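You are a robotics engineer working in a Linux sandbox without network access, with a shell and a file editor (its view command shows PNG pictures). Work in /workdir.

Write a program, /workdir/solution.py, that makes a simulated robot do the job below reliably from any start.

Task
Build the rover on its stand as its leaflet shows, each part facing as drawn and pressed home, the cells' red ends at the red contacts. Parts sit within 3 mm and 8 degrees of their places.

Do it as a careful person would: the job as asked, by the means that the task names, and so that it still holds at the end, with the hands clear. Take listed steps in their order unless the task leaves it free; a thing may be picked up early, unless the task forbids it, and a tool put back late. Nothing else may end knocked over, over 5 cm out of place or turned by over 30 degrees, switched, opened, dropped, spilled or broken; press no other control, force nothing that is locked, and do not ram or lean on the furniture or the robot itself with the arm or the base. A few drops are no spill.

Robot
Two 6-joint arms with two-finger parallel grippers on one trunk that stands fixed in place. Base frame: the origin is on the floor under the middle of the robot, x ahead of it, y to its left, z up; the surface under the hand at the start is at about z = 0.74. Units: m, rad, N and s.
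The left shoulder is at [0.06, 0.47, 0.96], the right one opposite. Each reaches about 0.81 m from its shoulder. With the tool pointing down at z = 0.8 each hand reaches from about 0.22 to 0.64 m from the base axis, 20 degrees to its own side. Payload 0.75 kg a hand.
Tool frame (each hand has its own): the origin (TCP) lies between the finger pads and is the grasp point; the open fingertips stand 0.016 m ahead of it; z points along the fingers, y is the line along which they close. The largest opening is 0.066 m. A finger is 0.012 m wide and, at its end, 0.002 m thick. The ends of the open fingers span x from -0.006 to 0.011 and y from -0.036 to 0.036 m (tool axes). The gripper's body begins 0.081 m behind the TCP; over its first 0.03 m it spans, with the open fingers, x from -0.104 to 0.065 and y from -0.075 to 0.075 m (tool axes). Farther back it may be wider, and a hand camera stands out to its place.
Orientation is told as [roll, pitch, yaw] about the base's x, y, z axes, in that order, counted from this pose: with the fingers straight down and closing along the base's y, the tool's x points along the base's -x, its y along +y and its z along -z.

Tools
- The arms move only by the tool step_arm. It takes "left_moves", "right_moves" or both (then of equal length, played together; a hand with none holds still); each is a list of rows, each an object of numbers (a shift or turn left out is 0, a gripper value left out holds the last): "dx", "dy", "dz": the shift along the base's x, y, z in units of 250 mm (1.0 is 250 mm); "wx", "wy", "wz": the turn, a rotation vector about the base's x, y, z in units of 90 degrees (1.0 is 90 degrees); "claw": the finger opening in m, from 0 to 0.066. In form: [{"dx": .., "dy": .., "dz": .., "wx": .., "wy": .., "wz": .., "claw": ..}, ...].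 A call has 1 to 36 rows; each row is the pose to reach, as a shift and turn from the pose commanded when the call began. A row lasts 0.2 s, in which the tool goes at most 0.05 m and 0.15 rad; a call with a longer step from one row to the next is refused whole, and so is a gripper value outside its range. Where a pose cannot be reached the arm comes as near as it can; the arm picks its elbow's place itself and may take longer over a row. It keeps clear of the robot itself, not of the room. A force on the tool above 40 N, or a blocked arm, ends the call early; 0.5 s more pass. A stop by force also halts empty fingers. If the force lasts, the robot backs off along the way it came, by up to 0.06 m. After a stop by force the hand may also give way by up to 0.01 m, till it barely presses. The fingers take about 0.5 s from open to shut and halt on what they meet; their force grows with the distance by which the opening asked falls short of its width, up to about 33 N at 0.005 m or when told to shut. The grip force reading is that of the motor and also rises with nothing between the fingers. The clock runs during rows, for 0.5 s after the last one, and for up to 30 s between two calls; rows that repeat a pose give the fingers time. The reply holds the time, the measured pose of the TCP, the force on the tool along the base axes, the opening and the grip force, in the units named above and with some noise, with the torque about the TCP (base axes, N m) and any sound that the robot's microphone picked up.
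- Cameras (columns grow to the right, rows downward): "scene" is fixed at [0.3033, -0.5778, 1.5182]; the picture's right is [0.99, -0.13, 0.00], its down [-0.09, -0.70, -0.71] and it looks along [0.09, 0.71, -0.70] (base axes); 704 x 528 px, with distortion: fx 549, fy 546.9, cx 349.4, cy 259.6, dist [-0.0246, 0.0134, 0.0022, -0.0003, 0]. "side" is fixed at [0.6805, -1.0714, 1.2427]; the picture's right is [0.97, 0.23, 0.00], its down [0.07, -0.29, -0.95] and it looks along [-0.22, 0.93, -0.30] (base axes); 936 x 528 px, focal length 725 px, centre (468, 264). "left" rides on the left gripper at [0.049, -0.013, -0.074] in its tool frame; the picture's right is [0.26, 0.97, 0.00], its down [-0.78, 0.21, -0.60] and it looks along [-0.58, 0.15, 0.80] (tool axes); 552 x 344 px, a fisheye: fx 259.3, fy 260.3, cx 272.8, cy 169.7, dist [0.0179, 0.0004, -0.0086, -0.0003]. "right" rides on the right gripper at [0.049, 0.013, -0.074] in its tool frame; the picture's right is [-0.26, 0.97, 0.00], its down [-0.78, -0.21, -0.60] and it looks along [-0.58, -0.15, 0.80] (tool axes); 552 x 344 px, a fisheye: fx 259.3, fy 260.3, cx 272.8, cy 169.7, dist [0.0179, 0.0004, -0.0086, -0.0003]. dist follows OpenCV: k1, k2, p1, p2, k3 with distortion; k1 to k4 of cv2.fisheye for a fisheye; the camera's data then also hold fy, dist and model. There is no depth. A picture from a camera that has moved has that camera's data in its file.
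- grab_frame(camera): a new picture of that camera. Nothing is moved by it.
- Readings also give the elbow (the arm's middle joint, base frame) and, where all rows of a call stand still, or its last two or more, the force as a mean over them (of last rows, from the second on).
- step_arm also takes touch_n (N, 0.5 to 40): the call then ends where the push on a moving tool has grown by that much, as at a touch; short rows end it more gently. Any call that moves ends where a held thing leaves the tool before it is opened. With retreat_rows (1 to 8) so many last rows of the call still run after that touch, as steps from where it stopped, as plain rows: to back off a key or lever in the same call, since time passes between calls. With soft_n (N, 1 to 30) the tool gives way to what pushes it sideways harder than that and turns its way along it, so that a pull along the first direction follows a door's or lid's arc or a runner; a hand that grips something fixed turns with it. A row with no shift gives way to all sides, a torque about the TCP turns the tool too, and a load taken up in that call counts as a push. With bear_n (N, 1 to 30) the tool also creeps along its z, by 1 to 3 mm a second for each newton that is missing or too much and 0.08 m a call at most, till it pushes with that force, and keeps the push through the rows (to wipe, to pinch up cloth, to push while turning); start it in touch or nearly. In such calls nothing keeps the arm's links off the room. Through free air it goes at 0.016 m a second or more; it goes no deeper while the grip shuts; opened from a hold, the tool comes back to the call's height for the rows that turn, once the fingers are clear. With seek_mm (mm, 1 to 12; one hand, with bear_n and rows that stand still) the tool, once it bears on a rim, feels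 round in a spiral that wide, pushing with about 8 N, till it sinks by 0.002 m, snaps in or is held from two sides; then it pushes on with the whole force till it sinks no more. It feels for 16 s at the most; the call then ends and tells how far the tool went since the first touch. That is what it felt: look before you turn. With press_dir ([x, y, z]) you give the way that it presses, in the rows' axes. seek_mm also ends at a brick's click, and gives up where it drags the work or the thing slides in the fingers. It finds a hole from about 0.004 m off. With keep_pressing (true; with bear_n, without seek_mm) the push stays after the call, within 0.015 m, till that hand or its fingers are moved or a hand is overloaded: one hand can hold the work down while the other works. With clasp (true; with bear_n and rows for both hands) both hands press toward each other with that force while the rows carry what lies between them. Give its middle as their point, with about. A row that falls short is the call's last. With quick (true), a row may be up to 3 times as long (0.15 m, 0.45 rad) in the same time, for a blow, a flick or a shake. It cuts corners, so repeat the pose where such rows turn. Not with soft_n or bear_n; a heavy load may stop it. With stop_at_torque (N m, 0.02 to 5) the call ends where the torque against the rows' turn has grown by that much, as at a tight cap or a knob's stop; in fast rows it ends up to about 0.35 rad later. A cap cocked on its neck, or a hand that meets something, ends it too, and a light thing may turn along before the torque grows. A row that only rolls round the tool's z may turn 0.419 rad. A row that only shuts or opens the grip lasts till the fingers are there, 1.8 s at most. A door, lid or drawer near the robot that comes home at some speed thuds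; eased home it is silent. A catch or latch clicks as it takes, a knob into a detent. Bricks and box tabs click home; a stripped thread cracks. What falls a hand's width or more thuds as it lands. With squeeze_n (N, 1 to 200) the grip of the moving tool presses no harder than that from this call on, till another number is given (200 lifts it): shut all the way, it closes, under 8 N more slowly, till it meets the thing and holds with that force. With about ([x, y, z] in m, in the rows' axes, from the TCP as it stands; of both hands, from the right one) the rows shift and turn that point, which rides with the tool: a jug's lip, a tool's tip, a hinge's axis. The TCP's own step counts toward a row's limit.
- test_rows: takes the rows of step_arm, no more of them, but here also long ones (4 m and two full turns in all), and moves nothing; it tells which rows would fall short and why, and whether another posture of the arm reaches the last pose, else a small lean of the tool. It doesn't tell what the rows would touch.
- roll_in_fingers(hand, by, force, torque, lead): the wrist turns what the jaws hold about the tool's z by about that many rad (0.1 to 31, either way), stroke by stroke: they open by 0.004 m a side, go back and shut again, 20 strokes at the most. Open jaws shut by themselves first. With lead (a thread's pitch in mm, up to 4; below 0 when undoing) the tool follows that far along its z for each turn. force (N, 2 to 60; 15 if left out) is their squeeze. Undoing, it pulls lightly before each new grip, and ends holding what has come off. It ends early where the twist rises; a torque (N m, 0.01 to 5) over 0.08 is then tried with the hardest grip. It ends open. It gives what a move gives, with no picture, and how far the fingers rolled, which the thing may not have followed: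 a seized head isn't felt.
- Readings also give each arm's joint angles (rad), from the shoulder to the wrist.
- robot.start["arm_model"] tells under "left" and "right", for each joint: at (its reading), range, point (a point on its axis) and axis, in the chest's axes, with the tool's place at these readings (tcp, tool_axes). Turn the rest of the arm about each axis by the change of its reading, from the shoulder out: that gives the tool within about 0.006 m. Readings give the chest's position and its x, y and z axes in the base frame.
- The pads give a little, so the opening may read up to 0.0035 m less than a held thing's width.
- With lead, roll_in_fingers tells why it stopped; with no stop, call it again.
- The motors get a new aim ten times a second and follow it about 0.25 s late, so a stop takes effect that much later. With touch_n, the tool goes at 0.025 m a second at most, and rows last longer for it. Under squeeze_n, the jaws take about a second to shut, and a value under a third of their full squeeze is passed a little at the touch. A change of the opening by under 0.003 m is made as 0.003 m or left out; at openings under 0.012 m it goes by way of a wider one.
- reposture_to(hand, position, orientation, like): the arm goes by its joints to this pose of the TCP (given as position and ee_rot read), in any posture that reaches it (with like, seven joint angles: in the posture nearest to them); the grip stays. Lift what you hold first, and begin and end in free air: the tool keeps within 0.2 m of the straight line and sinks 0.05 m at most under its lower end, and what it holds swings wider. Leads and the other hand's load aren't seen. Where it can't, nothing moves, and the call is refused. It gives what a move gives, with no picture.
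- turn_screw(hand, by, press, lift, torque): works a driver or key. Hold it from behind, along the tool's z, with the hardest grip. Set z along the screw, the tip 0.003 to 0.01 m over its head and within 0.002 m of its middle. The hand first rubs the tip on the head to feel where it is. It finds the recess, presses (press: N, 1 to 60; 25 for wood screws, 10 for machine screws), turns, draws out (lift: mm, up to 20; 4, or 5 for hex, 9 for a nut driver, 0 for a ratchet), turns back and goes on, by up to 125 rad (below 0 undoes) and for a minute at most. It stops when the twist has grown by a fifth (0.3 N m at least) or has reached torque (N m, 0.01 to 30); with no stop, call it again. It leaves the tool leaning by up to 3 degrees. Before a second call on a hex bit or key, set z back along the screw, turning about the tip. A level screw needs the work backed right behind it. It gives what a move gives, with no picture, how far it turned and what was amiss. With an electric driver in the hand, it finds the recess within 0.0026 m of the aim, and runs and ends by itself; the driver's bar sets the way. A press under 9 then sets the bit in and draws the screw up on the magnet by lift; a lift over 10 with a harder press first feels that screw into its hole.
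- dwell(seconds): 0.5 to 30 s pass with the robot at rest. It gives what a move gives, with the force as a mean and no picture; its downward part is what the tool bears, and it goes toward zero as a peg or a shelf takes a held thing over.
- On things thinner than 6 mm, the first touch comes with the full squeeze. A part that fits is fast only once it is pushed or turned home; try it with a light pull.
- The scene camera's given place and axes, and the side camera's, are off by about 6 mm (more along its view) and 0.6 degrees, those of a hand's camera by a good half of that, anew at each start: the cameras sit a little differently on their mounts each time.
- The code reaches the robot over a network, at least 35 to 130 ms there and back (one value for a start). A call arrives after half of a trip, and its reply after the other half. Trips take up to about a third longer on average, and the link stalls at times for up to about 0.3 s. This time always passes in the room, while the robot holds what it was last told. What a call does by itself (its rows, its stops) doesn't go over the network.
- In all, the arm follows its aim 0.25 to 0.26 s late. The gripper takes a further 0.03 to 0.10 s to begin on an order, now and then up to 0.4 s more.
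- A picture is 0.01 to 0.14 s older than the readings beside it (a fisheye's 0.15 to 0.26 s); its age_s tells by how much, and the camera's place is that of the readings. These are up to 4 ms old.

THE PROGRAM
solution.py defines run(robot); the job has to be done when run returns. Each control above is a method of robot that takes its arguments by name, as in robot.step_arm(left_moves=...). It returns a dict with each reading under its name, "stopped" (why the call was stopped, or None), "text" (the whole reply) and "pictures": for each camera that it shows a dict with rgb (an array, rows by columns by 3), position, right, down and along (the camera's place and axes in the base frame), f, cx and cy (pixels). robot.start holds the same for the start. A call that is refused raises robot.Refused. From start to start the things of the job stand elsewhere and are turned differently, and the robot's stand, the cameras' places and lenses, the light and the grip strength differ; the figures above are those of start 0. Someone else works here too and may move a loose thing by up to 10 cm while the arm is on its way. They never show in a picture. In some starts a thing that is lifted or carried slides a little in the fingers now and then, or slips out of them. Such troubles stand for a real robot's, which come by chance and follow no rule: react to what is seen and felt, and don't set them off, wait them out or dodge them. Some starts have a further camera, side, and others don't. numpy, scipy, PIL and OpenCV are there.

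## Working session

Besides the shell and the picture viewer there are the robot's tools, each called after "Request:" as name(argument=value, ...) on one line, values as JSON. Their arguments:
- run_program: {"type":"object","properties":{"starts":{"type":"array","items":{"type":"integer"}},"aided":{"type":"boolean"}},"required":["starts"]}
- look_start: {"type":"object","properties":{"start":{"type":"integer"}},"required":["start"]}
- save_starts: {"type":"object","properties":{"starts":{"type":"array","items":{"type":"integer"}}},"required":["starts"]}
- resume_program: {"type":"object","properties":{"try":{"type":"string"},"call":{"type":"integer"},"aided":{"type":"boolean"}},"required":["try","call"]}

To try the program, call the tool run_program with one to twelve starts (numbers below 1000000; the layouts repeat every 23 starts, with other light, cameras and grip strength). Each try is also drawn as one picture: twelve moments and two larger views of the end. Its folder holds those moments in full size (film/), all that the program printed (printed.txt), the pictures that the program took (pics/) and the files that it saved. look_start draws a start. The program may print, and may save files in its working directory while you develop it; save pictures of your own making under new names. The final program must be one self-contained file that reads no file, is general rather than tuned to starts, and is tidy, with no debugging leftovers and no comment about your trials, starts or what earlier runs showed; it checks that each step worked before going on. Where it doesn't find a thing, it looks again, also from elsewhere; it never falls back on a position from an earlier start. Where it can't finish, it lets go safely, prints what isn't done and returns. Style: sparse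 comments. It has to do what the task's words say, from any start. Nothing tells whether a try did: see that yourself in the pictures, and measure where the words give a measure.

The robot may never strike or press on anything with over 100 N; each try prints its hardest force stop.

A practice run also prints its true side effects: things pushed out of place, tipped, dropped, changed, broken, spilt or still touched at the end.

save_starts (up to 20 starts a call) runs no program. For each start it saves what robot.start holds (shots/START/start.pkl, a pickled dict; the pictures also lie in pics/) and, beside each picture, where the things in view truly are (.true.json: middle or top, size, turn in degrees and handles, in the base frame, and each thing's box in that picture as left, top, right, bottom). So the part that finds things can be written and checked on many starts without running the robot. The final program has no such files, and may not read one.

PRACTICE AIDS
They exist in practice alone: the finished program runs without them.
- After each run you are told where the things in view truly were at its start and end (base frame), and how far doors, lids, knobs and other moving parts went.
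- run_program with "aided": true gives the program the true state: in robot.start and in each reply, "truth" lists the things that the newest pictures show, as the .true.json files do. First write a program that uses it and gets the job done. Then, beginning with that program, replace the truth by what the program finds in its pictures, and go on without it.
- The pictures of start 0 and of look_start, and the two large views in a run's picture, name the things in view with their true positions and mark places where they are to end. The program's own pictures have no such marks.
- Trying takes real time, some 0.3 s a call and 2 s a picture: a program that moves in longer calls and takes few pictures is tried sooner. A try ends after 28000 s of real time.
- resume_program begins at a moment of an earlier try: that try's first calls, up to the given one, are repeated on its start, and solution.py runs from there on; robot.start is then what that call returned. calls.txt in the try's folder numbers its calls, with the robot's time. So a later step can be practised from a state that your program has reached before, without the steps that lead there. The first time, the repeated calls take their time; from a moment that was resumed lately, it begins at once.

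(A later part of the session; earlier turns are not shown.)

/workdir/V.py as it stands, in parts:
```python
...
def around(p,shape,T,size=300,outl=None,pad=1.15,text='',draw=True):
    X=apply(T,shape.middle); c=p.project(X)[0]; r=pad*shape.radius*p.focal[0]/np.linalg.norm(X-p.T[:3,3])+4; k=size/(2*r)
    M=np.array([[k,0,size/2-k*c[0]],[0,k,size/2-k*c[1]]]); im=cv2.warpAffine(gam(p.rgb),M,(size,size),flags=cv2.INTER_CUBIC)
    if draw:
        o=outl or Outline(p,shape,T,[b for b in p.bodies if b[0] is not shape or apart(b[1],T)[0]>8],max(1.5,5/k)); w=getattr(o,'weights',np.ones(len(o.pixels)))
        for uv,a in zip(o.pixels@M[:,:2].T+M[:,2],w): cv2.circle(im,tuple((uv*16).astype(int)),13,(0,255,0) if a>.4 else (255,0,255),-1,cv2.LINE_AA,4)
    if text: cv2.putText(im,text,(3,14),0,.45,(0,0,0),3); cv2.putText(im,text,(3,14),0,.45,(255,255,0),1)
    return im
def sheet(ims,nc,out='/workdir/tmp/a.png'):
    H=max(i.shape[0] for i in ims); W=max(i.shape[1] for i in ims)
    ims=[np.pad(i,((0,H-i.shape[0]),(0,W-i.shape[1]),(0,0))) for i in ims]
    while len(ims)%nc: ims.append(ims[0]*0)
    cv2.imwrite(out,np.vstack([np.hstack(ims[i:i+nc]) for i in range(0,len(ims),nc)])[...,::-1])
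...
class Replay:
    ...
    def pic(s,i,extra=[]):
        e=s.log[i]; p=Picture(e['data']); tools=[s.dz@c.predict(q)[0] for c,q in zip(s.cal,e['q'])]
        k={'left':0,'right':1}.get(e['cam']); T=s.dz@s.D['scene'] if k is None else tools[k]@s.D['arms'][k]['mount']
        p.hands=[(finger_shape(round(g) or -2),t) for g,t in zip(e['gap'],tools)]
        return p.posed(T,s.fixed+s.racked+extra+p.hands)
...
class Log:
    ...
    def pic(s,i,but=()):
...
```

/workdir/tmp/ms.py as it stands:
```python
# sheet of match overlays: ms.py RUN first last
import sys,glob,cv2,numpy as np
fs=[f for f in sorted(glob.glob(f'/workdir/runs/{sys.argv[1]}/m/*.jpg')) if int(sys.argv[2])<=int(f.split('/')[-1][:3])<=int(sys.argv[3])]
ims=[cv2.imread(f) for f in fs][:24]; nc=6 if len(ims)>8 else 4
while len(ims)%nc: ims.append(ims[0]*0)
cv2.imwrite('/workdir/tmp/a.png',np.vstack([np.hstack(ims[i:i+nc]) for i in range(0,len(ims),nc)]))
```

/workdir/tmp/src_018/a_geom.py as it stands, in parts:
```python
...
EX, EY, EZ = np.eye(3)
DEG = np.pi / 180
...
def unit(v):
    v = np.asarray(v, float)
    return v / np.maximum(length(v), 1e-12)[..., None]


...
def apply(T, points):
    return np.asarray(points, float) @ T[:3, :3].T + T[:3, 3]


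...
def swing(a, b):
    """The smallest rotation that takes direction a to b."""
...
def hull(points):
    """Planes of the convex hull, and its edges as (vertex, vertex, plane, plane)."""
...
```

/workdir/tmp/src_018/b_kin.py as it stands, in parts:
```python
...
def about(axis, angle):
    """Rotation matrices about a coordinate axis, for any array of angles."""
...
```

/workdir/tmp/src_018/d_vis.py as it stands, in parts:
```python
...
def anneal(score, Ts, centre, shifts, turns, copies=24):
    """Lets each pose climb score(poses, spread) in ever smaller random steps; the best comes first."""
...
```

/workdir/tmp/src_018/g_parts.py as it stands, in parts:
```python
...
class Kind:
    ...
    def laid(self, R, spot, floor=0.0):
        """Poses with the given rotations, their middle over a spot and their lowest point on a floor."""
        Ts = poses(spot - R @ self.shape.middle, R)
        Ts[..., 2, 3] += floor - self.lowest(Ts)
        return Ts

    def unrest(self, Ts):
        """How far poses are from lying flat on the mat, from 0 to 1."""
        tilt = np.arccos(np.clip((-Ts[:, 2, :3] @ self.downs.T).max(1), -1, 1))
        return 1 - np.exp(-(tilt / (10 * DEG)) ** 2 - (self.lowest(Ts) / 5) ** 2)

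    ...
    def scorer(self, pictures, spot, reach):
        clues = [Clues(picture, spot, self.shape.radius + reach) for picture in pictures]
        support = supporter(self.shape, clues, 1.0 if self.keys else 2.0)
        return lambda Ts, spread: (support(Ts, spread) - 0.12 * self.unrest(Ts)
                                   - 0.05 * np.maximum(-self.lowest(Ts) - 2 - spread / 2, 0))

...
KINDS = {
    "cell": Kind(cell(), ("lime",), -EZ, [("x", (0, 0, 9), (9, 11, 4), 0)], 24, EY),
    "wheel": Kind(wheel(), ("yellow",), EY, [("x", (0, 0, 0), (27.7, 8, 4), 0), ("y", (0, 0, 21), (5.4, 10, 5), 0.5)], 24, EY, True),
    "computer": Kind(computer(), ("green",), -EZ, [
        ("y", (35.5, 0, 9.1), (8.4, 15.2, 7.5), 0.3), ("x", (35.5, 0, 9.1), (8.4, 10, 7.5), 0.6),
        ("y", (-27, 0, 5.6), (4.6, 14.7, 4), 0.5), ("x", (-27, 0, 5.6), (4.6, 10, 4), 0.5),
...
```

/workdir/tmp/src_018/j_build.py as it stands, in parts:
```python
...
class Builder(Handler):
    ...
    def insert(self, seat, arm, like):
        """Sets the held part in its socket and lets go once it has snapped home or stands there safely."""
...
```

```bash
cd /workdir; cat tmp/tr.py | head -30; OMP_NUM_THREADS=1 python tmp/tr.py 018_start13 "mast" | head -30; OMP_NUM_THREADS=1 python tmp/ms.py 018_start13 178 189; sed -n '/^def mast/,/^def /p' src/c_models.py
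```

```text
# truth timeline: tr.py RUN name
import sys; sys.path.insert(0,'/workdir')
from V import *
L=Log(sys.argv[1]); last={}
for i,e in enumerate(L.pics):
    for t in e['truth'] or []:
        n=NAMES.get(t['name'],t['name'])
        if len(sys.argv)>2 and not re.search(sys.argv[2],n): continue
        c=np.array(t.get('centre',t.get('top')))*1000-L.c
        key=(n,tuple(np.round(c/1.5)))
        if key not in last:
            last[key]=1; print('p%d'%i,n,c,np.array(t.get('size',[]))*1000,t.get('turn',t.get('yaw')),{k:v for k,v in t.items() if k not in('name','centre','size','box','turn')})
p0 mast [171.  28.   9.] [ 34.  27. 102.] -101.0 {'yaw': -101.0, 'tilt': 82, 'foot_top_z': [0.728, 0.77]}
p28 mast [166.  61.   9.] [ 34.  27. 102.] -130.0 {'yaw': -130.0, 'tilt': 82, 'foot_top_z': [0.728, 0.77]}
p31 mast [87. 89. 11.] [ 34.  27. 102.] -167.0 {'yaw': -167.0, 'tilt': 84, 'foot_top_z': [0.725, 0.778]}
p181 mast [89. 88. 41.] [ 34.  27. 102.] -167.0 {'yaw': -167.0, 'tilt': 84, 'foot_top_z': [0.755, 0.807]}
p182 mast [-135. -149.  118.] [ 34.  27. 102.] -37.0 {'yaw': -37.0, 'tilt': 20, 'foot_top_z': [0.804, 0.913]}
p183 mast [-134. -150.  118.] [ 34.  27. 102.] -37.0 {'yaw': -37.0, 'tilt': 20, 'foot_top_z': [0.804, 0.913]}
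p185 mast [-122. -208.  131.] [ 34.  27. 102.] -47.0 {'yaw': -47.0, 'tilt': 47, 'foot_top_z': [0.821, 0.921]}
p187 mast [-124. -210.  133.] [ 34.  27. 102.] -48.0 {'yaw': -48.0, 'tilt': 49, 'foot_top_z': [0.823, 0.922]}
p188 mast [-133.  126.  140.] [ 34.  27. 102.] -59.0 {'yaw': -59.0, 'tilt': 45, 'foot_top_z': [0.83, 0.93]}
p190 mast [-133.  131.  137.] [ 34.  27. 102.] -60.0 {'yaw': -60.0, 'tilt': 43, 'foot_top_z': [0.826, 0.928]}
p191 mast [ -54. -199.   99.] [ 34.  27. 102.] 11.0 {'yaw': 11.0, 'tilt': 24, 'foot_top_z': [0.785, 0.893]}
p192 mast [ -54. -200.   98.] [ 34.  27. 102.] 11.0 {'yaw': 11.0, 'tilt': 24, 'foot_top_z': [0.784, 0.892]}
p193 mast [ -58. -201.   97.] [ 34.  27. 102.] 10.0 {'yaw': 10.0, 'tilt': 25, 'foot_top_z': [0.784, 0.891]}
p194 mast [-117.   79.  151.] [ 34.  27. 102.] -88.0 {'yaw': -88.0, 'tilt': 80, 'foot_top_z': [0.861, 0.921]}
p195 mast [-117.   79.  150.] [ 34.  27. 102.] -87.0 {'yaw': -87.0, 'tilt': 80, 'foot_top_z': [0.861, 0.92]}
p196 mast [-117.   82.  149.] [ 34.  27. 102.] -83.0 {'yaw': -83.0, 'tilt': 79, 'foot_top_z': [0.858, 0.919]}
p197 mast [-151.  -88.  139.] [ 34.  27. 102.] -25.0 {'yaw': -25.0, 'tilt': 54, 'foot_top_z': [0.834, 0.923]}
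p198 mast [-150.  -89.  142.] [ 34.  27. 102.] -26.0 {'yaw': -26.0, 'tilt': 53, 'foot_top_z': [0.838, 0.927]}
p199 mast [-148.  -87.  148.] [ 34.  27. 102.] -27.0 {'yaw': -27.0, 'tilt': 55, 'foot_top_z': [0.844, 0.932]}
p200 mast [-142. -144.  122.] [ 34.  27. 102.] 13.0 {'yaw': 13.0, 'tilt': 26, 'foot_top_z': [0.808, 0.915]}
p201 mast [-142. -145.  122.] [ 34.  27. 102.] 13.0 {'yaw': 13.0, 'tilt': 25, 'foot_top_z': [0.809, 0.915]}
p202 mast [-146. -146.  123.] [ 34.  27. 102.] 12.0 {'yaw': 12.0, 'tilt': 28, 'foot_top_z': [0.809, 0.916]}
p203 mast [-133.  152.   93.] [ 34.  27. 102.] -83.0 {'yaw': -83.0, 'tilt': 11, 'foot_top_z': [0.78, 0.886]}
p204 mast [-132.  152.   93.] [ 34.  27. 102.] -83.0 {'yaw': -83.0, 'tilt': 11, 'foot_top_z': [0.78, 0.886]}
p205 mast [-131.  151.   93.] [ 34.  27. 102.] -83.0 {'yaw': -83.0, 'tilt': 11, 'foot_top_z': [0.781, 0.886]}
p206 mast [-158.  129.  129.] [ 34.  27. 102.] -65.0 {'yaw': -65.0, 'tilt': 25, 'foot_top_z': [0.814, 0.924]}
p207 mast [-159.  129.  129.] [ 34.  27. 102.] -65.0 {'yaw': -65.0, 'tilt': 25, 'foot_top_z': [0.814, 0.924]}
p208 mast [-164.  -22.   52.] [ 34.  27. 102.] -169.0 {'yaw': -169.0, 'tilt': 109, 'foot_top_z': [0.755, 0.829]}
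p209 mast [-156.  -33.   11.] [ 34.  27. 102.] 168.0 {'yaw': 168.0, 'tilt': 84, 'foot_top_z': [0.725, 0.778]}
p229 mast [-158.  -20.   11.] [ 34.  27. 102.] 166.0 {'yaw': 166.0, 'tilt': 84, 'foot_top_z': [0.725, 0.778]}
def mast():
    return [box("grey", (0, 0), (6.0, 4.5), (0, 12.0)),
            box("grey", (0, 0), (8.0, 6.6), (12.0, 74.60)),
            box("grey", (-2.00, 0), (11.00, 17.0), (74.60, 102.0)),
            rod("black", (0, 88.0), [(7.0, -18.0), (7.0, -12.0)], axis="x")]


def range_sensor():
```

View /workdir/tmp/a.png

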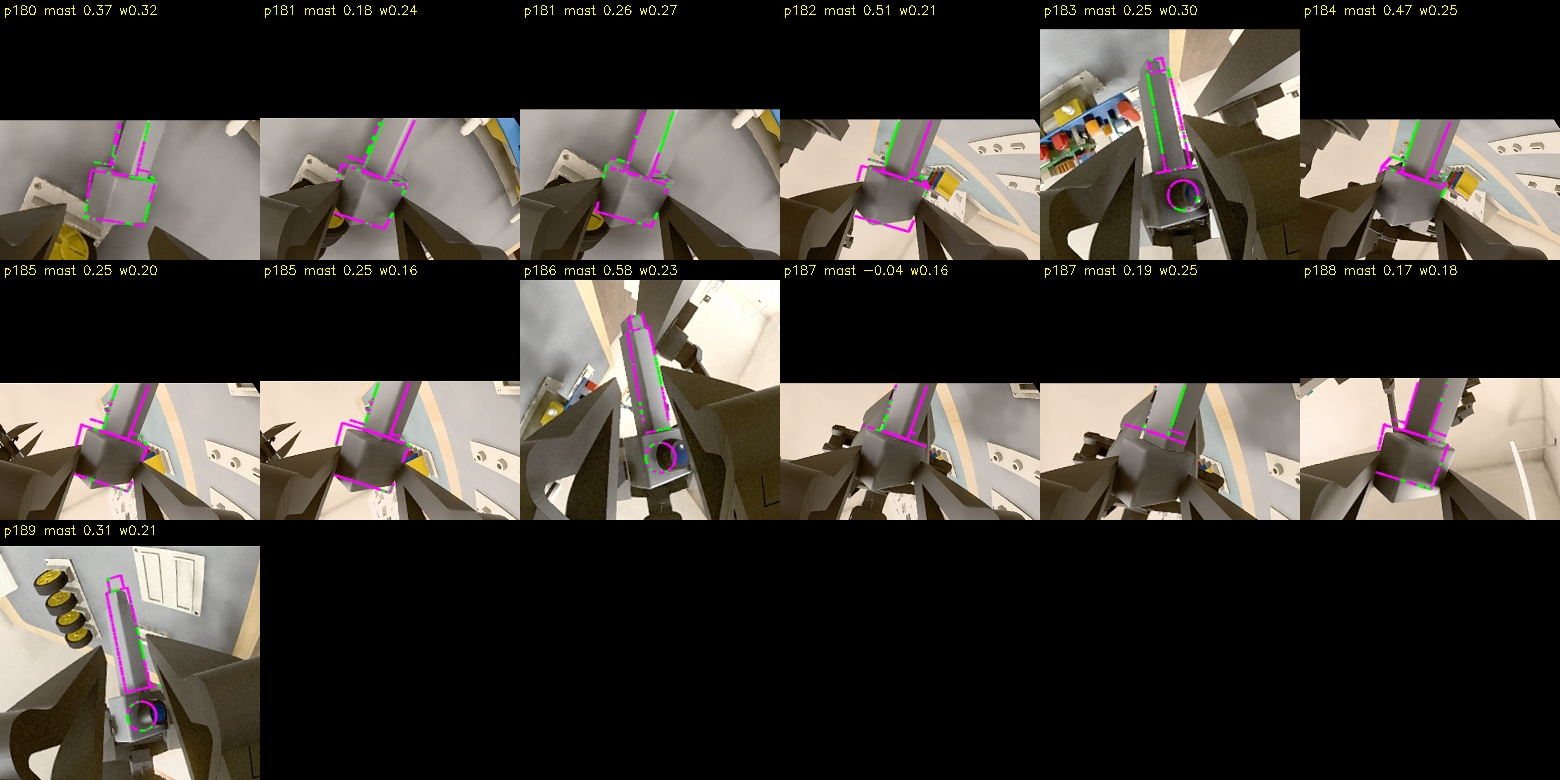

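```bash
cd /workdir; cat V.py | head -70; grep -h " closed " runs/01[678]_*/dbg.txt | sed -E 's/.*closed ([a-z ]+) \[.*gap ([0-9.]+) of ([0-9.]+) .*/\1|\2|\3/' | awk -F'|' '{k=$1" "$3; d=$2-$3; a[k]=a[k] sprintf(" %.1f",d)} END{for(k in a) print k":"a[k]}' | sort | cut -c1-230
```

```text
import pickle,json,time,sys,glob,os,re
for _f in sorted(glob.glob('/workdir/src/*.py')): exec(compile(open(_f).read(),_f,'exec'))
def dbg(*a): print(*a)
def dbg_match(*a): pass
dbg_step=dbg_sight=dbg_match
np.set_printoptions(precision=2,suppress=True,linewidth=170)
def start(s): return pickle.load(open(f'/workdir/shots/{s}/start.pkl','rb'))
def gam(rgb,g=.65): return (255*(rgb/255.)**g).astype(np.uint8)
def overlay(p,outlines,sc=3,box=None,g=.65):
    im=cv2.resize(gam(p.rgb,g),None,fx=sc,fy=sc,interpolation=cv2.INTER_CUBIC)
    for o in outlines:
        w=getattr(o,'weights',np.ones(len(o.pixels)))
        for (u,v),a in zip(o.pixels,w): cv2.circle(im,(int(((u+.5)*sc-.5)*16),int(((v+.5)*sc-.5)*16)),13,(0,255,0) if a>.4 else (255,0,255),-1,cv2.LINE_AA,4)
    if box is not None: im=im[max(0,int(box[1]*sc)):int(box[3]*sc),max(0,int(box[0]*sc)):int(box[2]*sc)]
    return im
def around(p,shape,T,size=300,outl=None,pad=1.15,text='',draw=True):
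    X=apply(T,shape.middle); c=p.project(X)[0]; r=pad*shape.radius*p.focal[0]/np.linalg.norm(X-p.T[:3,3])+4; k=size/(2*r)
    M=np.array([[k,0,size/2-k*c[0]],[0,k,size/2-k*c[1]]]); im=cv2.warpAffine(gam(p.rgb),M,(size,size),flags=cv2.INTER_CUBIC)
    if draw:
        o=outl or Outline(p,shape,T,[b for b in p.bodies if b[0] is not shape or apart(b[1],T)[0]>8],max(1.5,5/k)); w=getattr(o,'weights',np.ones(len(o.pixels)))
        for uv,a in zip(o.pixels@M[:,:2].T+M[:,2],w): cv2.circle(im,tuple((uv*16).astype(int)),13,(0,255,0) if a>.4 else (255,0,255),-1,cv2.LINE_AA,4)
    if text: cv2.putText(im,text,(3,14),0,.45,(0,0,0),3); cv2.putText(im,text,(3,14),0,.45,(255,255,0),1)
    return im
def sheet(ims,nc,out='/workdir/tmp/a.png'):
    H=max(i.shape[0] for i in ims); W=max(i.shape[1] for i in ims)
    ims=[np.pad(i,((0,H-i.shape[0]),(0,W-i.shape[1]),(0,0))) for i in ims]
    while len(ims)%nc: ims.append(ims[0]*0)
    cv2.imwrite(out,np.vstack([np.hstack(ims[i:i+nc]) for i in range(0,len(ims),nc)])[...,::-1])
def truth0(s):
    T={}
    for f in glob.glob(f'/workdir/shots/{s%23}/pics/000_*.true.json'):
        for t in json.load(open(f))['things']: T[(t['name'],tuple(t['centre']))]=t
    return list(T.values())
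def centre(s):
    w=min([t['centre'] for t in truth0(s) if t['name']=='rover wheel'],key=lambda c:c[1])
    return np.array([w[0]*1000-93,w[1]*1000-172,740])
def ang(step): return np.array(step)*[1,1,1,57.3,57.3,57.3]
class Replay:
    def __init__(s,run):
        D=s.D=pickle.load(open(f'/workdir/runs/{run}/log.pkl','rb')); s.dz=pose((0,0,-2.4*run.startswith('010'))); s.log=D['log']; s.n=int(run.split('start')[1]); s.c=centre(s.n); s.cal=[]
        for k,a in enumerate(D['arms']):
            c=Calibration(Chain(2*k-1,a['shoulder'],a['heading'])); S=a['sightings']; c.add(*S[0]); c.sightings=list(S[:-1]); c.add(*S[-1]); c.add(*c.sightings.pop()); s.cal.append(c)
        T=D['easel']; s.fixed=STATION+[(LEAFLET,T),(LEAFLET_FOOT,T@inv(LEAFLET_LEAN))]
        s.racked=[(CELL,pose((-115.7+40*k,159.8,4))) for k in range(2)]+[(WHEEL,pose((92.2,171+46*k,31))) for k in range(4)]
    def pic(s,i,extra=[]):
        e=s.log[i]; p=Picture(e['data']); tools=[s.dz@c.predict(q)[0] for c,q in zip(s.cal,e['q'])]
        k={'left':0,'right':1}.get(e['cam']); T=s.dz@s.D['scene'] if k is None else tools[k]@s.D['arms'][k]['mount']
        p.hands=[(finger_shape(round(g) or -2),t) for g,t in zip(e['gap'],tools)]
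        return p.posed(T,s.fixed+s.racked+extra+p.hands)
CELL,WHEEL=Shape(cell()),Shape(wheel())
NAMES={'rover computer':'computer','rover heat sink':'heat sink','motor board':'motor board','rover fuse':'fuse','rover lamp':'lamp','laser scanner':'scanner','camera mast':'mast','range sensor':'range sensor','rover bumper':'bumper','rover wheel':'wheel','rover cell':'cell'}
def groups(R):
    G={}
    for i,e in enumerate(R.log):
        if isinstance(e['tag'],tuple) and e['tag'][0] in NAMES: G.setdefault((NAMES[e['tag'][0]],tuple(e['tag'][1])),[]).append(i)
    return G
class FakeRobot:
    def __init__(s,n): s.start=start(n)
def offline(run, cls=None):
    """A bench with a replay's calibration and parts found from its pictures."""
    R=Replay(run); R.racked=[]
    b=(cls or Finder)(FakeRobot(R.n),[Part(x.name) for x in SEATS]); b.easel=R.fixed[3:]; b.margin=20
    for a,c,d in zip(b.arms,R.cal,R.D['arms']):
        a.chain=c.chain; a.calibration=c; a.mount=d['mount']
        T=a.motors.forward(a.home); b.link.reply[a.name+'_position']=T[:3,3]/1000; b.link.reply[a.name+'_ee_rot']=Rotation.from_matrix(T[:3,:3]@TOOL_DOWN).as_euler('xyz')
    f=f'/workdir/tmp/found_{run}.pkl'
    if not os.path.exists(f):
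        C=Chart([R.pic(i) for i in range(17)])
        for p in b.lost(): b.identify(p,C)
        pickle.dump([p.T for p in b.parts],open(f,'wb'))
bumper 12.0: -1.1 -1.2 -1.1 -1.2 -1.1 -1.4 -1.2 -1.3 -1.2 -1.1 -1.1 -1.1 -1.1 -1.1 -1.1 -1.2 -0.3 -0.3 0.0 -1.1 -1.2 -1.1 -1.4 -0.2 -1.0 -0.8 -0.1 -0.1 -1.2 -1.0 -0.1 -1.1
cell 18.0: -1.0 -1.0 -1.0 -1.1 -1.2 -1.1 -1.1 -1.0 -1.0 -1.2 -1.0 -1.2 -1.2 -1.2 -1.2 -1.3 -1.3 -1.1 -1.1 -1.0 -1.0 -1.1 -1.1 -1.1 -1.1 -1.1 -1.1 -1.0 -1.0 -1.1 -1.1 -1.1 -1.1 -1.2 -1.2 -1.2 -1.2 -1.3 -1.3 -1.1 -1.1 -1.1 -1.1
computer 16.8: -0.9 -0.9
computer 30.4: -0.9 -1.1 -0.9
computer 9.2: -0.7 -0.8 -0.8 -0.8 -0.6 -0.7 -0.8 -0.7 -0.9 -0.8 -0.8 -0.8 -0.6 -0.6 -0.7
fuse 19.0: -1.3 -1.2 -1.2 2.6 -1.1 -1.1 -1.1 -1.0 -1.0 -1.2 -1.1 -1.1 -19.0 -1.1 -1.1 -1.1 -1.1 -1.0 -1.0 -1.2 -1.1 -1.1 -0.9 -1.1 -1.1 -1.1 -1.2 -1.3 -1.3 -1.1 -1.1 -1.1 -1.2 -1.1 -1.1 -1.1 -1.1 -1.1 -1.1 -1.3 -1.1 -19.0 -1.1 -1.
fuse 20.0: -1.7 -1.5 -1.7 -1.7 -1.8 -1.8 -1.8 -1.8 -1.8 -1.6 -1.5 -1.6 -1.8 -1.4 -1.6 -1.6 -1.7 -1.5 -1.8 -1.5 -1.8 -1.8 -1.8 -1.1 -1.1 -1.1 -20.0 -1.0 -1.0 -1.0 -1.2 -1.2 -1.0 -1.0 -1.2 -1.1
fuse 5.0: -1.0 -0.9 -0.8 -0.9 -0.7 -0.7 -0.7
heat sink 20.0: -1.1 -1.1 -1.1 -1.3 -1.2 -1.3 -1.1 -1.2 -1.2 -1.1 -1.1 -1.3 -1.3 -1.2 -1.4 -0.9 -1.2
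lamp 14.0: -1.7 -1.7 -1.7 -1.7 -1.5 -1.5 -1.5 -1.7 -1.7 -1.5 -1.5 -1.4 -1.4 -1.4 -1.4 -1.7 -1.7 -1.6 -1.7 -1.6 -1.3 -1.6 -1.5 -1.7 -1.7 -1.8 -1.5 -1.8 -1.5 -1.7 -1.7 -1.5 -1.5 -1.8 -1.8 -1.4 -1.5
mast 13.2: -0.5 0.1 -0.5 0.0 -0.3 -0.3 -0.3 -0.3 -0.5 6.6 -13.2 -13.2 -13.2 -13.2 -13.2 -0.2 -0.3 -0.3 -0.3 -0.2 -0.2 -0.4
mast 16.0: -0.6
mast 34.0: -1.2 -0.9 -0.9 -1.2 -0.9 -1.1 -1.1 0.9 -1.1 -1.2 -1.1 2.4 -1.1 -1.2 -0.9 -1.2 0.7 -1.0 -1.2
motor board 2.4: -2.0 -2.0 -2.0 -2.0 -2.0 -2.0
motor board 24.0: -1.0
motor board 38.6: 0.1 -1.7
motor board 40.0: -1.3 -1.3 -1.1 -2.3 -21.2 -1.2 -0.8 -1.1 -1.2 -1.2 -2.2 -1.3 -1.3 -2.3 -22.9 -1.1 -1.1 -1.2 -1.1 -1.2
motor board 8.6: -0.5 -0.4 -0.3 -0.3 -0.5 -0.4 -0.3 -0.5
range sensor 10.0: -1.2 -1.3 -1.0 -1.1 -1.1 -10.0 -1.3 -1.0 -10.0 -1.2 -0.9 -1.0
range sensor 14.8: -0.9 -0.9 -0.8 -0.9
range sensor 45.0: -1.1 -45.0 -1.3 -1.3 -1.1 -1.3 -1.1 -4.1 -1.3 -1.3 -45.0 2.3 -1.2 -1.2 -1.1 -1.3 -0.5 -1.3 -1.1 2.3 -1.2
scanner 42.0: -1.4 -1.4 -1.7 -1.7 -2.5 -1.7 -2.4 -1.7 -2.5 -2.0 -2.0 -2.0 -1.4 -2.2 -1.4 -1.7 -2.4 -1.6
wheel 20.0: -0.8 -0.9 -0.8 -0.7 -0.6 -0.8 -0.8 -0.6 -0.5 -0.8 -0.7 -0.6 -0.9 -0.8
wheel 55.4: -1.1 -2.2 -0.5 -2.4 -2.4 -2.4 -2.4 -1.8 -2.1 -1.4 -2.4 -2.4 -1.6 -2.2 -2.2 -1.6 -2.2 -2.6 -1.1 -2.2 -2.2 -2.1 -2.1 -2.1 -1.8 -1.8 -2.1 -1.8 -2.1 -1.4 -2.1 -0.7 -1.4 -0.9 -2.4 -1.8 -0.8 -1.5 -1.5 -1.4 -2.4 -1.8 -1.8 -1.
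```

```bash
cd /workdir; sed -n 70,140p V.py; cat tmp/ps.py; cat > tmp/m1.py <<'E'
import sys; sys.path.insert(0,'/workdir')
from V import *
k=KINDS['mast']
print(k.downs); print(len(k.rests), k.centre)
for R in k.rests: print(R[2])
E
OMP_NUM_THREADS=1 python tmp/m1.py
```

```text
        pickle.dump([p.T for p in b.parts],open(f,'wb'))
    for p,T in zip(b.parts,pickle.load(open(f,'rb'))):
        p.T=T.copy()
        if p.name not in RACKED: p.T[2,3]-=min(p.kind.lowest(p.T),0) if p.kind.lowest(p.T)<0 else p.kind.lowest(p.T)*(p.kind.lowest(p.T)<3)
    return b
class Log:
    def __init__(s,run):
        D=s.D=pickle.load(open(f'/workdir/runs/{run}/log.pkl','rb')); s.n=int(run.split('start')[1]); s.c=centre(s.n); s.calls,s.pics,s.matches=D['calls'],D['pics'],D['matches']
    def pic(s,i,but=()):
        e=s.pics[i]; p=Picture(dict(e['data'],rgb=cv2.imdecode(e['jpg'],1))); k={'left':0,'right':1}.get(e['cam'])
        p.hands=[(finger_shape(round(g) or -2),t) for g,t in zip(e['gap'],e['tool'])]
        bodies=[(CHASSIS,e.get('rover',pose()))]+STATION[1:]+list(zip((LEAFLET,LEAFLET_FOOT),e['easel']))+p.hands
        for n,T,h,grip,seated in e['parts']:
            if n in but and not seated: continue
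            if h: bodies.append((KINDS[n].shape,e['tool'][h=='right']@grip))
            elif T is not None: bodies.append((KINDS[n].shape,T))
        return p.posed(e['scene'] if k is None else e['tool'][k]@e['mount'][k],bodies)
def motors(side): return Chain(side,(60,-470*side,960))
def reply_pose(r,h): return pose(np.array(r[h+'_position'])*1000,Rotation.from_euler('xyz',r[h+'_ee_rot']).as_matrix()@TOOL_DOWN)
ROW=np.array([250,250,250,np.pi/2,np.pi/2,np.pi/2])
def row_step(w): return np.array([w.get(a,0) for a in ('dx','dy','dz','wx','wy','wz')])*ROW
def bench_from(run, i, cls=None):
    """The bench as it was believed to be at picture i of a run."""
    L=Log(run); e=L.pics[i]
    b=(cls or Builder)(FakeRobot(L.n%23),[Part(x.name) for x in SEATS]); b.margin=20; b.easel=list(zip((LEAFLET,LEAFLET_FOOT),e['easel'])); b.rover=e['rover']; b.scene_camera=e['scene']
    for k,(a,d) in enumerate(zip(b.arms,L.D['arms'])):
        a.chain=Chain(2*k-1,d['shoulder'],d['heading']); c=a.calibration=Calibration(a.chain); S=d['sightings']; c.add(*S[0]); c.sightings=list(S[:-1]); c.add(*S[-1]); c.add(*c.sightings.pop()); a.mount=d['mount']
        T=a.motors.forward(e['q'][k]); b.link.reply[a.name+'_position']=T[:3,3]/1000; b.link.reply[a.name+'_ee_rot']=Rotation.from_matrix(T[:3,:3]@TOOL_DOWN).as_euler('xyz'); b.link.reply[a.name+'_finger_gap']=e['gap'][k]/1000
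        a.aim=a.q-a.sag(a.q)
    a=b.arms[0]; R=rot(-a.chain.heading*EZ); origin=pose(a.motors.shoulder-R@a.chain.shoulder,R)
    b.walls.append((Shape([box("blind", (PEDESTAL[0] - 300, 0), (300, 620), (600, PEDESTAL[1]))], 100), inv(origin)))
    for p,s,(n,T,h,grip,seated) in zip(b.parts,SEATS,e['parts']):
        p.T,p.grip,p.seat=T,grip,s if seated else None
        if h: p.holder=b.arms[h=='right']; p.holder.load=p; p.width=p.holder.gap+1; p.likeness=1
    return L,b
def survey_pictures(run):
    """The bench at the first identification and the pictures taken until then, posed by the final calibration."""
    n=int(re.search(r'p(\d+) identify',open(f'/workdir/runs/{run}/dbg.txt').read()).group(1)); L,b=bench_from(run,n); P=[]
    for i,e in enumerate(L.pics[:n+1]):
        p=Picture(dict(e['data'],rgb=cv2.imdecode(e['jpg'],1))); k={'left':0,'right':1}.get(e['cam']); tools=[a.calibration.predict(q)[0] for a,q in zip(b.arms,e['q'])]
        p.hands=[x for g,t in zip(e['gap'],tools) for x in ((finger_shape(round(g) or -2),t),(PALM,t))]
        P.append(p.posed(b.scene_camera if k is None else tools[k]@b.arms[k].mount,b.bodies()+p.hands))
    return L,b,P
def true_middles(L,name): return np.array([t['centre'] for t in truth0(L.n) if NAMES.get(t['name'])==name])*1000-L.c
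# sheet of whole pictures with the believed outlines: ps.py RUN i j k ...
import sys; sys.path.insert(0,'/workdir')
from V import *
L=Log(sys.argv[1]); ims=[]
for i in map(int,sys.argv[2:]):
    p=L.pic(i); outl=[Outline(p,s,T,[b for b in p.bodies if b[1] is not T],3) for s,T in p.bodies if s is CHASSIS or any(s is k.shape for k in KINDS.values())]
    im=overlay(p,[o for o in outl if len(o.pixels)],1.4 if p.rgb.shape[1]<600 else 1.1); cv2.putText(im,'p%d'%i,(3,14),0,.5,(255,255,0),1); ims.append(im)
sheet(ims,2)
[[-0.99  0.   -0.14]
 [ 0.   -0.99 -0.16]
 [ 0.    0.   -1.  ]
 [ 0.    0.    1.  ]
 [ 0.    0.99 -0.16]
 [ 1.    0.   -0.02]]
6 [-1.63  0.   68.91]
[0.99 0.   0.14]
[0.   0.99 0.16]
[0. 0. 1.]
[-0.  0. -1.]
[ 0.   -0.99  0.16]
[-1.    0.    0.02]
```

```bash
cd /workdir; cat src/d_vis.py | sed -n 1,260p; cat src/a_zcolours.py
```

```text
# ---------------------------------------------------------------- pictures

class Picture:
    """A camera picture; T is the camera's pose in whatever frame the caller works in."""

    def __init__(self, data):
        self.rgb = data["rgb"]
        self.focal = np.array([data["f"], data.get("fy", data["f"])])
        self.centre = np.array([data["cx"], data["cy"]])
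        self.dist = np.array(data.get("dist", np.zeros(5)), float)
        self.fisheye = data.get("model") == "fisheye"
        u, _, v = np.linalg.svd(np.array([data["right"], data["down"], data["along"]]).T)
        self.T = pose(np.array(data["position"]) * 1000, u @ v)
        self.size = np.array(self.rgb.shape[1::-1])
        self.smooth = cv2.GaussianBlur(self.rgb.astype(np.float32), (0, 0), 0.6)
        self.grey = np.array([125, 120, 125], np.float32)
        self.bodies, self.hands, self.layers, self.sighted = [], [], {}, False

    def posed(self, T, bodies):
        """The same picture with its camera's pose and the bodies known to be in it."""
        other = copy.copy(self)
        for cached in ("backdrop", "clues"):
            vars(other).pop(cached, None)
        other.T, other.bodies = T, bodies
        if T is not self.T:
            other.layers = {}
            other.balance()
        return other

    def balance(self):
        """Takes the white balance from where the mat should show."""
        points = np.array([(x, y, 0) for x in range(-180, 401, 20) for y in range(-380, 381, 20)], float)
        points = points[self.inside(self.project(points), 10)]
        colour = cast(self.bodies, self.T[:3, 3], unit(points - self.T[:3, 3]))[1]
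        points = points[colour == COLOUR_NAMES.index("mat")]
        if len(points) >= 25:
            self.grey = np.median(sample(self.smooth, self.project(points)), 0)

    def backdrop(self):
        """Depth and colour of the known bodies at each pixel."""
        u, v = np.meshgrid(*(np.arange(0.5, n, 2) for n in self.size))
        pixels, rays = np.c_[u.ravel(), v.ravel()], None
        depth, colour = np.where(self.inside(pixels, 1), np.float32(5000), 0), np.full(u.size, -1, np.int8)
        for shape, T in self.bodies:
            if (shape, T.tobytes()) not in self.layers:
                rays = self.rays(pixels) if rays is None else rays
                d, c, _, body = cast([(shape, T)], self.T[:3, 3], rays)
                self.layers[shape, T.tobytes()] = np.flatnonzero(body == 0), d[body == 0].astype(np.float32), c[body == 0].astype(np.int8)
            index, d, c = self.layers[shape, T.tobytes()]
            nearer = d < depth[index]
            depth[index[nearer]], colour[index[nearer]] = d[nearer], c[nearer]
        return [x.reshape(u.shape).repeat(2, 0).repeat(2, 1)[:self.size[1], :self.size[0]] for x in (depth, colour)]

    def clues(self):
        return Clues(self, self.T[:3, 3] + self.T[:3, 2], 1000)

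    def hint(self, colours):
        """Where the picture shows these colours, or without any, edges, that nothing known explains."""
        known = cv2.erode(np.uint8(~np.isin(self.backdrop[1], (-1, COLOUR_NAMES.index("paper")))), np.ones((7, 7))) > 0
        if colours:
            return np.max([self.clues.favour(COLOUR_NAMES.index(c)) for c in colours], 0).clip(0) * known
        edges = np.linalg.norm(cv2.GaussianBlur(self.clues.edges, (0, 0), 1.5), axis=2)
        plain = (self.clues.favour(COLOUR_NAMES.index("grey")) > -0.7) & known
        return cv2.GaussianBlur((edges - 0.15).clip(0) * plain, (0, 0), 3)

    def tones(self, rgb):
        """Brightness and two hue coordinates, measured against the mat."""
        x = rgb / self.grey
        mean = x.mean(-1)
        return np.stack([np.log(mean + 0.12), (x[..., 0] - x[..., 1]) / (mean + 0.25),
                         ((x[..., 0] + x[..., 1]) / 2 - x[..., 2]) / (mean + 0.25)], -1)

    def project(self, points):
        x, y, z = ((np.atleast_2d(points) - self.T[:3, 3]) @ self.T[:3, :3]).T
        d = self.dist
        if self.fisheye:
            r = np.maximum(np.hypot(x, y), 1e-9)
            a = np.minimum(np.arctan2(r, z), 1.6)
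            s = a * (1 + a * a * (d[0] + a * a * (d[1] + a * a * (d[2] + a * a * d[3])))) / r
            s = np.where(a < 1.3, s, 3 / r)
            return np.c_[x * s, y * s] * self.focal + self.centre
        x, y = np.clip(np.array([x, y]) / np.maximum(z, 1e-3), -1.5, 1.5)
        r2 = x * x + y * y
        s = 1 + r2 * (d[0] + r2 * (d[1] + r2 * d[4]))
        return np.c_[x * s + 2 * d[2] * x * y + d[3] * (r2 + 2 * x * x),
                     y * s + 2 * d[3] * x * y + d[2] * (r2 + 2 * y * y)] * self.focal + self.centre

    def rays(self, pixels):
        x, y = ((np.atleast_2d(pixels) - self.centre) / self.focal).T
        d = self.dist
        if self.fisheye:
            r = np.maximum(np.hypot(x, y), 1e-9)
            a = r
            for _ in range(5):
                a = r / (1 + a * a * (d[0] + a * a * (d[1] + a * a * (d[2] + a * a * d[3]))))
            return np.c_[x * np.sin(a) / r, y * np.sin(a) / r, np.cos(a)] @ self.T[:3, :3].T
        u, v = x, y
        for _ in range(5):
            r2 = u * u + v * v
            s = 1 + r2 * (d[0] + r2 * (d[1] + r2 * d[4]))
            u, v = ((x - 2 * d[2] * u * v - d[3] * (r2 + 2 * u * u)) / s,
                    (y - 2 * d[3] * u * v - d[2] * (r2 + 2 * v * v)) / s)
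        return unit(np.c_[u, v, np.ones_like(u)]) @ self.T[:3, :3].T

    def inside(self, pixels, margin=3):
        ok = ((pixels >= margin) & (pixels <= self.size - 1 - margin)).all(-1)
        if self.fisheye:
            ok &= np.linalg.norm(pixels - self.centre, axis=-1) < 0.485 * self.size[0] - margin
        return ok

    def on_plane(self, pixels, z):
        rays = self.rays(pixels)
        return self.T[:3, 3] + rays * ((z - self.T[2, 3]) / np.minimum(rays[:, 2], -1e-3))[:, None]


def likeness(tones, colours):
    """How well each row of tones suits that row's colour, from 0 to 1."""
    z = (tones - TONE_MEANS[colours][:, None]) @ TONE_SCALES[colours]
    return 1 / (1 + ((z * z) @ (1 / 9, 1 / 14, 1 / 24)) ** 2)


def density(tones, colour):
    z = (tones - TONE_MEANS[colour].astype(np.float32)) @ TONE_SCALES[colour].astype(np.float32)
    x = 1 / (1 + np.einsum("...i,...i->...", z, z) / 5)
    return (x * x) ** 2 * np.float32(np.linalg.det(TONE_SCALES[colour]))


def sample(image, pixels):
    flat = pixels.reshape(-1, 2).astype(np.float32)
    padded = np.resize(flat, (len(flat) // 512 + 1, 512, 2))
    values = cv2.remap(image, padded, None, cv2.INTER_LINEAR, borderMode=cv2.BORDER_REPLICATE)
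    return values.reshape(-1, *image.shape[2:])[:len(flat)].reshape(*pixels.shape[:-1], *image.shape[2:])


class Outline:
    """The edge points of a body that a picture should show, with their matches in it."""

    def __init__(self, picture, shape, T, others=(), gap=3.0):
        self.picture = picture
        eye = picture.T[:3, 3]
        local = shape.points - apply(inv(T), eye)
        facing = (shape.normals * local[:, None]).sum(2) < 0
        reach = np.linalg.norm(local, axis=1)
        index = np.flatnonzero((shape.sharp | (facing[:, 0] != facing[:, 1]))
                               & (shape.lot * gap < shape.spacing * picture.focal[0] / reach))
        X = apply(T, shape.points[index])
        pixels = picture.project(X)
        along = picture.project(X + 0.1 * shape.tangents[index] @ T[:3, :3].T) - pixels
        keep = picture.inside(pixels) & (np.linalg.norm(along, axis=1) * reach[index] > 0.03 * picture.focal[0])
        index, pixels, across = index[keep], pixels[keep], unit(along[keep])[:, ::-1] * (1, -1)
        probes = pixels + np.array([-0.12, 0.12, -1.8, 1.8])[:, None, None] * across
        hits = cast([(shape, T), *others], eye, picture.rays(probes.reshape(-1, 2)))
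        depth, colour, normal, body = (h.reshape(4, len(index), *h.shape[1:]) for h in hits)
        depth = np.minimum(depth, 1e5)
        step = np.abs(depth[0] - depth[1]) > 1.5 + reach[index] * 0.005
        keep = ((np.abs(depth[:2].min(0) - reach[index]) < 0.5 + reach[index] * 0.006)
                & ((colour[0] != colour[1]) | step | ((normal[0] * normal[1]).sum(1) < 0.75))
                & ~(colour == COLOUR_NAMES.index("blind")).any(0))
        clean = [(colour[k] == colour[k + 2]) & (((normal[k] * normal[k + 2]).sum(1) > 0.5) | (body[k] < 0)) for k in (0, 1)]
        self.index, self.pixels, self.across = index[keep], pixels[keep], across[keep]
        self.points = shape.points[self.index]
        self.sides = colour[:2, keep].T
        self.upward = normal[:2, keep, 2].T
        self.clean = (clean[0] & clean[1])[keep]

    def match(self, width):
        """Looks across each edge point for the likeliest colour steps."""
        pace = 0.5 if width <= 4 else 1.0
        offsets = np.arange(-width - 3, width + 3.01, pace)
        grid = self.pixels[:, None] + offsets[None, :, None] * self.across[:, None]
        along = (self.across[:, ::-1] * (1, -1))[:, None]
        profile = sum(sample(self.picture.smooth, grid + k * along) for k in (-1.2, 0, 1.2)) / 3
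        k = int(1 / pace)
        slope = np.zeros_like(profile)
        slope[:, k:-k] = profile[:, 2 * k:] - profile[:, :-2 * k]
        size = np.linalg.norm(slope, axis=2)
        before, after = np.roll(size, 1, 1), np.roll(size, -1, 1)
        peak = (size > before) & (size >= after) & (np.abs(offsets) <= width)
        fine = offsets + pace * 0.5 * (before - after) / np.minimum(before + after - 2 * size, -1e-6)
        score = peak * self.plausible(profile, size, 2 * k)
        best = np.argsort(-score, 1)[:, :5]
        self.offsets, self.scores = np.take_along_axis(fine, best, 1), np.take_along_axis(score, best, 1)
        self.offsets[self.scores <= 0] = 0
        self.scores *= np.where(self.clean, 1, 0.3)[:, None]
        return self

    def plausible(self, profile, size, k):
        tones = self.picture.tones(profile)
        near, far = np.roll(tones, k, 1), np.roll(tones, -k, 1)
        a, b = self.sides.T
        fits = []
        for own, other, here in ((a, b, near), (b, a, far)):
            known = likeness(here, own)
            rival = likeness(here, other)
            fits.append(np.where((own < 0)[:, None], 0.8 - 0.7 * rival, known / np.maximum(known + 0.5 * rival * (own != other)[:, None], 0.7)))
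        return fits[0] * fits[1] * np.where(a == b, 0.4, 1.5)[:, None] * size ** 2 / (size ** 2 + 12 ** 2)

    def linear(self, T):
        """Where the points lie across their edges at pose T, and how that changes with a nudge."""
        X = apply(T, self.points)
        pixels = self.picture.project(X)
        gradient = np.stack([((self.picture.project(X + 0.01 * e) - pixels) * self.across).sum(1) * 100
                             for e in (EX, EY, EZ)], 1)
        return ((pixels - self.pixels) * self.across).sum(1), np.c_[gradient, np.cross(X - T[:3, 3], gradient)]

    def assign(self, now, sigma):
        """Weight and residual of each point, its matches weighed by how near they lie."""
        gaps = self.offsets - now[:, None]
        w = self.scores * np.exp(-0.5 * (gaps / sigma) ** 2)
        total = w.sum(1)
        return total / (total + 0.15), (w * gaps).sum(1) / (total + 1e-9)


def belief(shift, turn, R=np.eye(3)):
    """Information matrix for standard errors in mm and degrees along the axes R."""
    blocks = [R @ np.diag(1 / np.broadcast_to(s, 3) ** 2.0) @ R.T for s in (np.array(shift), np.array(turn) * DEG)]
    return np.block([[blocks[0], np.zeros((3, 3))], [np.zeros((3, 3)), blocks[1]]])


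def trust(picture, shape, T, slack):
    """How firmly one picture can fix a body's pose: far less along the line of sight than across it."""
    if not slack:
        return belief(0.02, 0.01)
    sight, M = apply(T, shape.middle) - picture.T[:3, 3], lever(T[:3, :3] @ shape.middle)
    return M.T @ belief((slack, slack, 0.025 * length(sight)), 1, swing(EZ, sight)) @ M


def fit_edges(shape, T, views, prior, widths=(8, 4, 2), anchor=None, gap=3.0, slack=0.0, rim=False):
    """Fits a body's pose to (picture, other bodies) views; gives the pose, its information and the outlines.

    slack is how many mm each view may be off across its line of sight; with rim only clear silhouette edges count."""
    anchor = T if anchor is None else anchor
    ties = [trust(picture, shape, T, slack) for picture, _ in views]
    own = [T] * len(views)
    for width in widths:
        outlines = [Outline(p, shape, A, others, gap).match(width) for (p, others), A in zip(views, own)]
        for o in outlines if rim else ():
            o.scores *= (o.sides[:, :1] != o.sides[:, 1:]) * (o.scores > 0.3)
        lines = [o.linear(A) for o, A in zip(outlines, own)]
        offsets, steps = [between(T, A) for A in own], [np.zeros(6)] * len(views)
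        held = prior @ between(T, anchor)
        for sigma in np.geomspace(width * 0.6, max(width * 0.15, 0.45), 8):
            info, pull, terms = np.zeros((6, 6)), held, []
            for outline, (now, J), offset, step, tie in zip(outlines, lines, offsets, steps, ties):
                w, r = outline.assign(now + J @ step, sigma)
                w = w / (1.0 + sigma ** 2)
                H = (J.T * w) @ J
                b, G = J.T @ (w * r) + H @ step, np.linalg.inv(H + tie)
                info, pull = info + tie @ G @ H, pull + tie @ G @ (b + H @ offset)
                terms.append((G, b - tie @ offset))
            common = np.linalg.solve(info + prior, pull)
            steps = [G @ (b + tie @ common) for (G, b), tie in zip(terms, ties)]
        T, own = nudged(T, common), [nudged(A, step) for A, step in zip(own, steps)]
        for outline, (now, J), step in zip(outlines, lines, steps):
            outline.weights, outline.residuals = outline.assign(now + J @ step, 0.7)
    return T, (info + info.T) / 2, outlines




# ---------------------------------------------------------------- colours

# Against the mat: log brightness and its spread; two hue coordinates, their spread outward and sideways.
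COLOURS = dict(
    blue=(-0.04, 0.28, -0.30, -0.54, 0.18, 0.05), black=(-1.10, 0.42, 0.06, 0.10, 0.15, 0.07),
    white=(0.30, 0.32, 0.03, 0.10, 0.06, 0.035), red=(-0.25, 0.38, 0.91, 0.53, 0.30, 0.06),
    yellow=(-0.33, 0.32, 0.22, 0.85, 0.20, 0.05), green=(-0.55, 0.30, -0.63, 0.08, 0.24, 0.06),
    lime=(-0.04, 0.27, -0.53, 0.24, 0.16, 0.05), orange=(-0.06, 0.30, 0.48, 0.70, 0.26, 0.05),
    copper=(-0.50, 0.40, 0.54, 0.63, 0.19, 0.06), pink=(0.18, 0.27, 0.57, 0.14, 0.17, 0.04),
    teal=(0.02, 0.27, -0.57, -0.23, 0.19, 0.04), silver=(0.15, 0.42, 0.03, 0.08, 0.09, 0.06),
    grey=(0.06, 0.32, 0.0, 0.01, 0.04, 0.03), mat=(0.0, 0.22, 0.0, 0.01, 0.04, 0.03),
    wood=(0.31, 0.20, 0.14, 0.29, 0.11, 0.04), blind=(-1.30, 0.37, 0.10, 0.21, 0.10, 0.05),
    paper=(0.30, 0.32, 0.03, 0.10, 0.06, 0.035), slate=(0.12, 0.22, -0.10, -0.07, 0.04, 0.03))
COLOUR_NAMES = list(COLOURS)
TONE_MEANS = np.array([(light, a, b) for light, _, a, b, _, _ in COLOURS.values()])
TONE_SCALES = np.array([rot(EX * np.arctan2(b, a)) / (spread, outward, sideways)
                        for _, spread, a, b, outward, sideways in COLOURS.values()])
```

```bash
cd /workdir; cat > tmp/m1.py <<'E'
import sys; sys.path.insert(0,'/workdir')
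from V import *
for name,k in KINDS.items():
    planes = hull(k.corners)[0]
    heights = -(planes[:, :3] @ k.centre + planes[:, 3])
    out=np.array([(planes[:, :3] @ n * h - heights).max() for n, h in zip(planes[:, :3], heights)])
    print(name,[(t,int((out<t).sum())) for t in (1e-3,.1,.3,.6,1,2)],len(k.rests))
    if name=='mast':
        for p,o in zip(planes,out):
            if o<2: print('  ',p,o)
k=KINDS['mast']
L=Log('018_start13'); views=[L.pic(i,['mast']) for i in (177,178,179)]
spot=np.array([87,89,11.]); sc=k.scorer(views,spot,20)
ims=[]
for a in (0,15,26,35,45):
  for sgn in (1,-1):
    down=unit([-np.cos(a*DEG),sgn*np.sin(a*DEG),-.12]); R=about(2,np.arange(72)*5*DEG)@swing(down,-EZ); Ts=k.laid(R,spot); s=sc(Ts,4); Ts=Ts[np.argsort(-s)[:2]]
    f=lambda Ts,sp: sc(Ts,sp)+.12*k.unrest(Ts)
    Ts,s=anneal(f,Ts,k.shape.middle,(4,3,2,1.5,1),(3,2,2,1,1),36); print(a*sgn,s,Ts[0][2,:3],apply(Ts[0],k.shape.middle))
    if a in(0,26): ims+=[around(p,k.shape,Ts[0],300,text='%d'%(a*sgn)) for p in views]
sheet(ims,6)
E
OMP_NUM_THREADS=1 python tmp/m1.py
```

```text
cell [(0.001, 22), (0.1, 22), (0.3, 22), (0.6, 22), (1, 22), (2, 22)] 3
wheel [(0.001, 34), (0.1, 138), (0.3, 138), (0.6, 138), (1, 138), (2, 138)] 2
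computer [(0.001, 2), (0.1, 4), (0.3, 4), (0.6, 4), (1, 4), (2, 7)] 2
bumper [(0.001, 6), (0.1, 6), (0.3, 6), (0.6, 6), (1, 8), (2, 8)] 4
motor board [(0.001, 8), (0.1, 14), (0.3, 22), (0.6, 25), (1, 29), (2, 33)] 8
range sensor [(0.001, 7), (0.1, 10), (0.3, 10), (0.6, 12), (1, 13), (2, 21)] 7
fuse [(0.001, 6), (0.1, 6), (0.3, 6), (0.6, 6), (1, 8), (2, 10)] 4
heat sink [(0.001, 6), (0.1, 6), (0.3, 6), (0.6, 6), (1, 6), (2, 6)] 3
lamp [(0.001, 50), (0.1, 50), (0.3, 50), (0.6, 70), (1, 70), (2, 90)] 4
scanner [(0.001, 70), (0.1, 86), (0.3, 86), (0.6, 86), (1, 86), (2, 86)] 4
mast [(0.001, 6), (0.1, 9), (0.3, 15), (0.6, 19), (1, 21), (2, 25)] 6
   [ -1.   0.   0. -18.] 1.729225300538591
   [-0.99 -0.02 -0.14 -6.37] 0.024641191862558642
   [-0.99  0.02 -0.14 -6.37] 0.024641191862558642
   [-0.99  0.   -0.14 -6.19] -0.001441383406616481
   [-0.99 -0.07 -0.14 -6.71] 0.10925770632621479
   [-0.99  0.07 -0.14 -6.71] 0.10925770632621479
   [-0.99  0.   -0.16 -5.92] 1.1651041580876456
   [-0.98 -0.13 -0.13 -7.12] 0.2259744715446299
   [-0.98  0.13 -0.13 -7.12] 0.2259744715446299
   [-0.96 -0.26 -0.13 -7.79] 0.3139328335563327
   [-0.96  0.26 -0.13 -7.79] 0.3139328335563327
   [-0.94 -0.32 -0.13 -8.08] 0.2636546219535276
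   [-0.94  0.32 -0.13 -8.08] 0.2636546219535276
   [ -0.92  -0.38  -0.06 -13.97] 1.2511454746564574
   [ -0.92   0.38  -0.06 -13.97] 1.2511454746564574
   [  0.  -1.   0. -17.] 0.9316059007545334
   [ 0.   -0.99 -0.16 -4.54] 0.0007200361257542198
   [ 0.   -0.98 -0.17 -4.43] 0.47358696016257085
   [ 0.  0. -1.  0.] 0.0
   [   0.    0.    1. -102.] 0.0
   [ 0.    0.98 -0.17 -4.43] 0.47358696016257085
   [ 0.    0.99 -0.16 -4.54] 0.0007200361257542198
   [  0.   1.   0. -17.] 0.9316059007545334
   [ 1.    0.   -0.02 -7.81] 0.0005901810395378959
   [ 1.  0.  0. -9.] 0.0891965491889728
0 [0.41 0.37] [ 0.99 -0.01  0.13] [90.34 89.25  7.96]
0 [0.41 0.38] [ 0.99 -0.01  0.13] [89.51 89.84  7.81]
15 [0.39 0.37] [ 0.91 -0.38  0.14] [85.68 87.94 10.92]
-15 [0.36 0.33] [0.92 0.37 0.15] [85.16 88.04 11.33]
26 [0.41 0.39] [ 0.87 -0.48  0.13] [83.43 87.65 11.24]
-26 [0.62 0.42] [0.87 0.49 0.09] [85.19 87.57 10.7 ]
35 [0.36 0.33] [ 0.83 -0.55  0.13] [82.71 87.7  11.73]
-35 [0.62 0.61] [0.77 0.63 0.11] [86.25 88.12 11.91]
45 [0.28 0.26] [ 0.73 -0.68  0.12] [82.49 87.51 12.05]
-45 [0.63 0.56] [0.72 0.68 0.11] [85.97 88.07 12.61]
```

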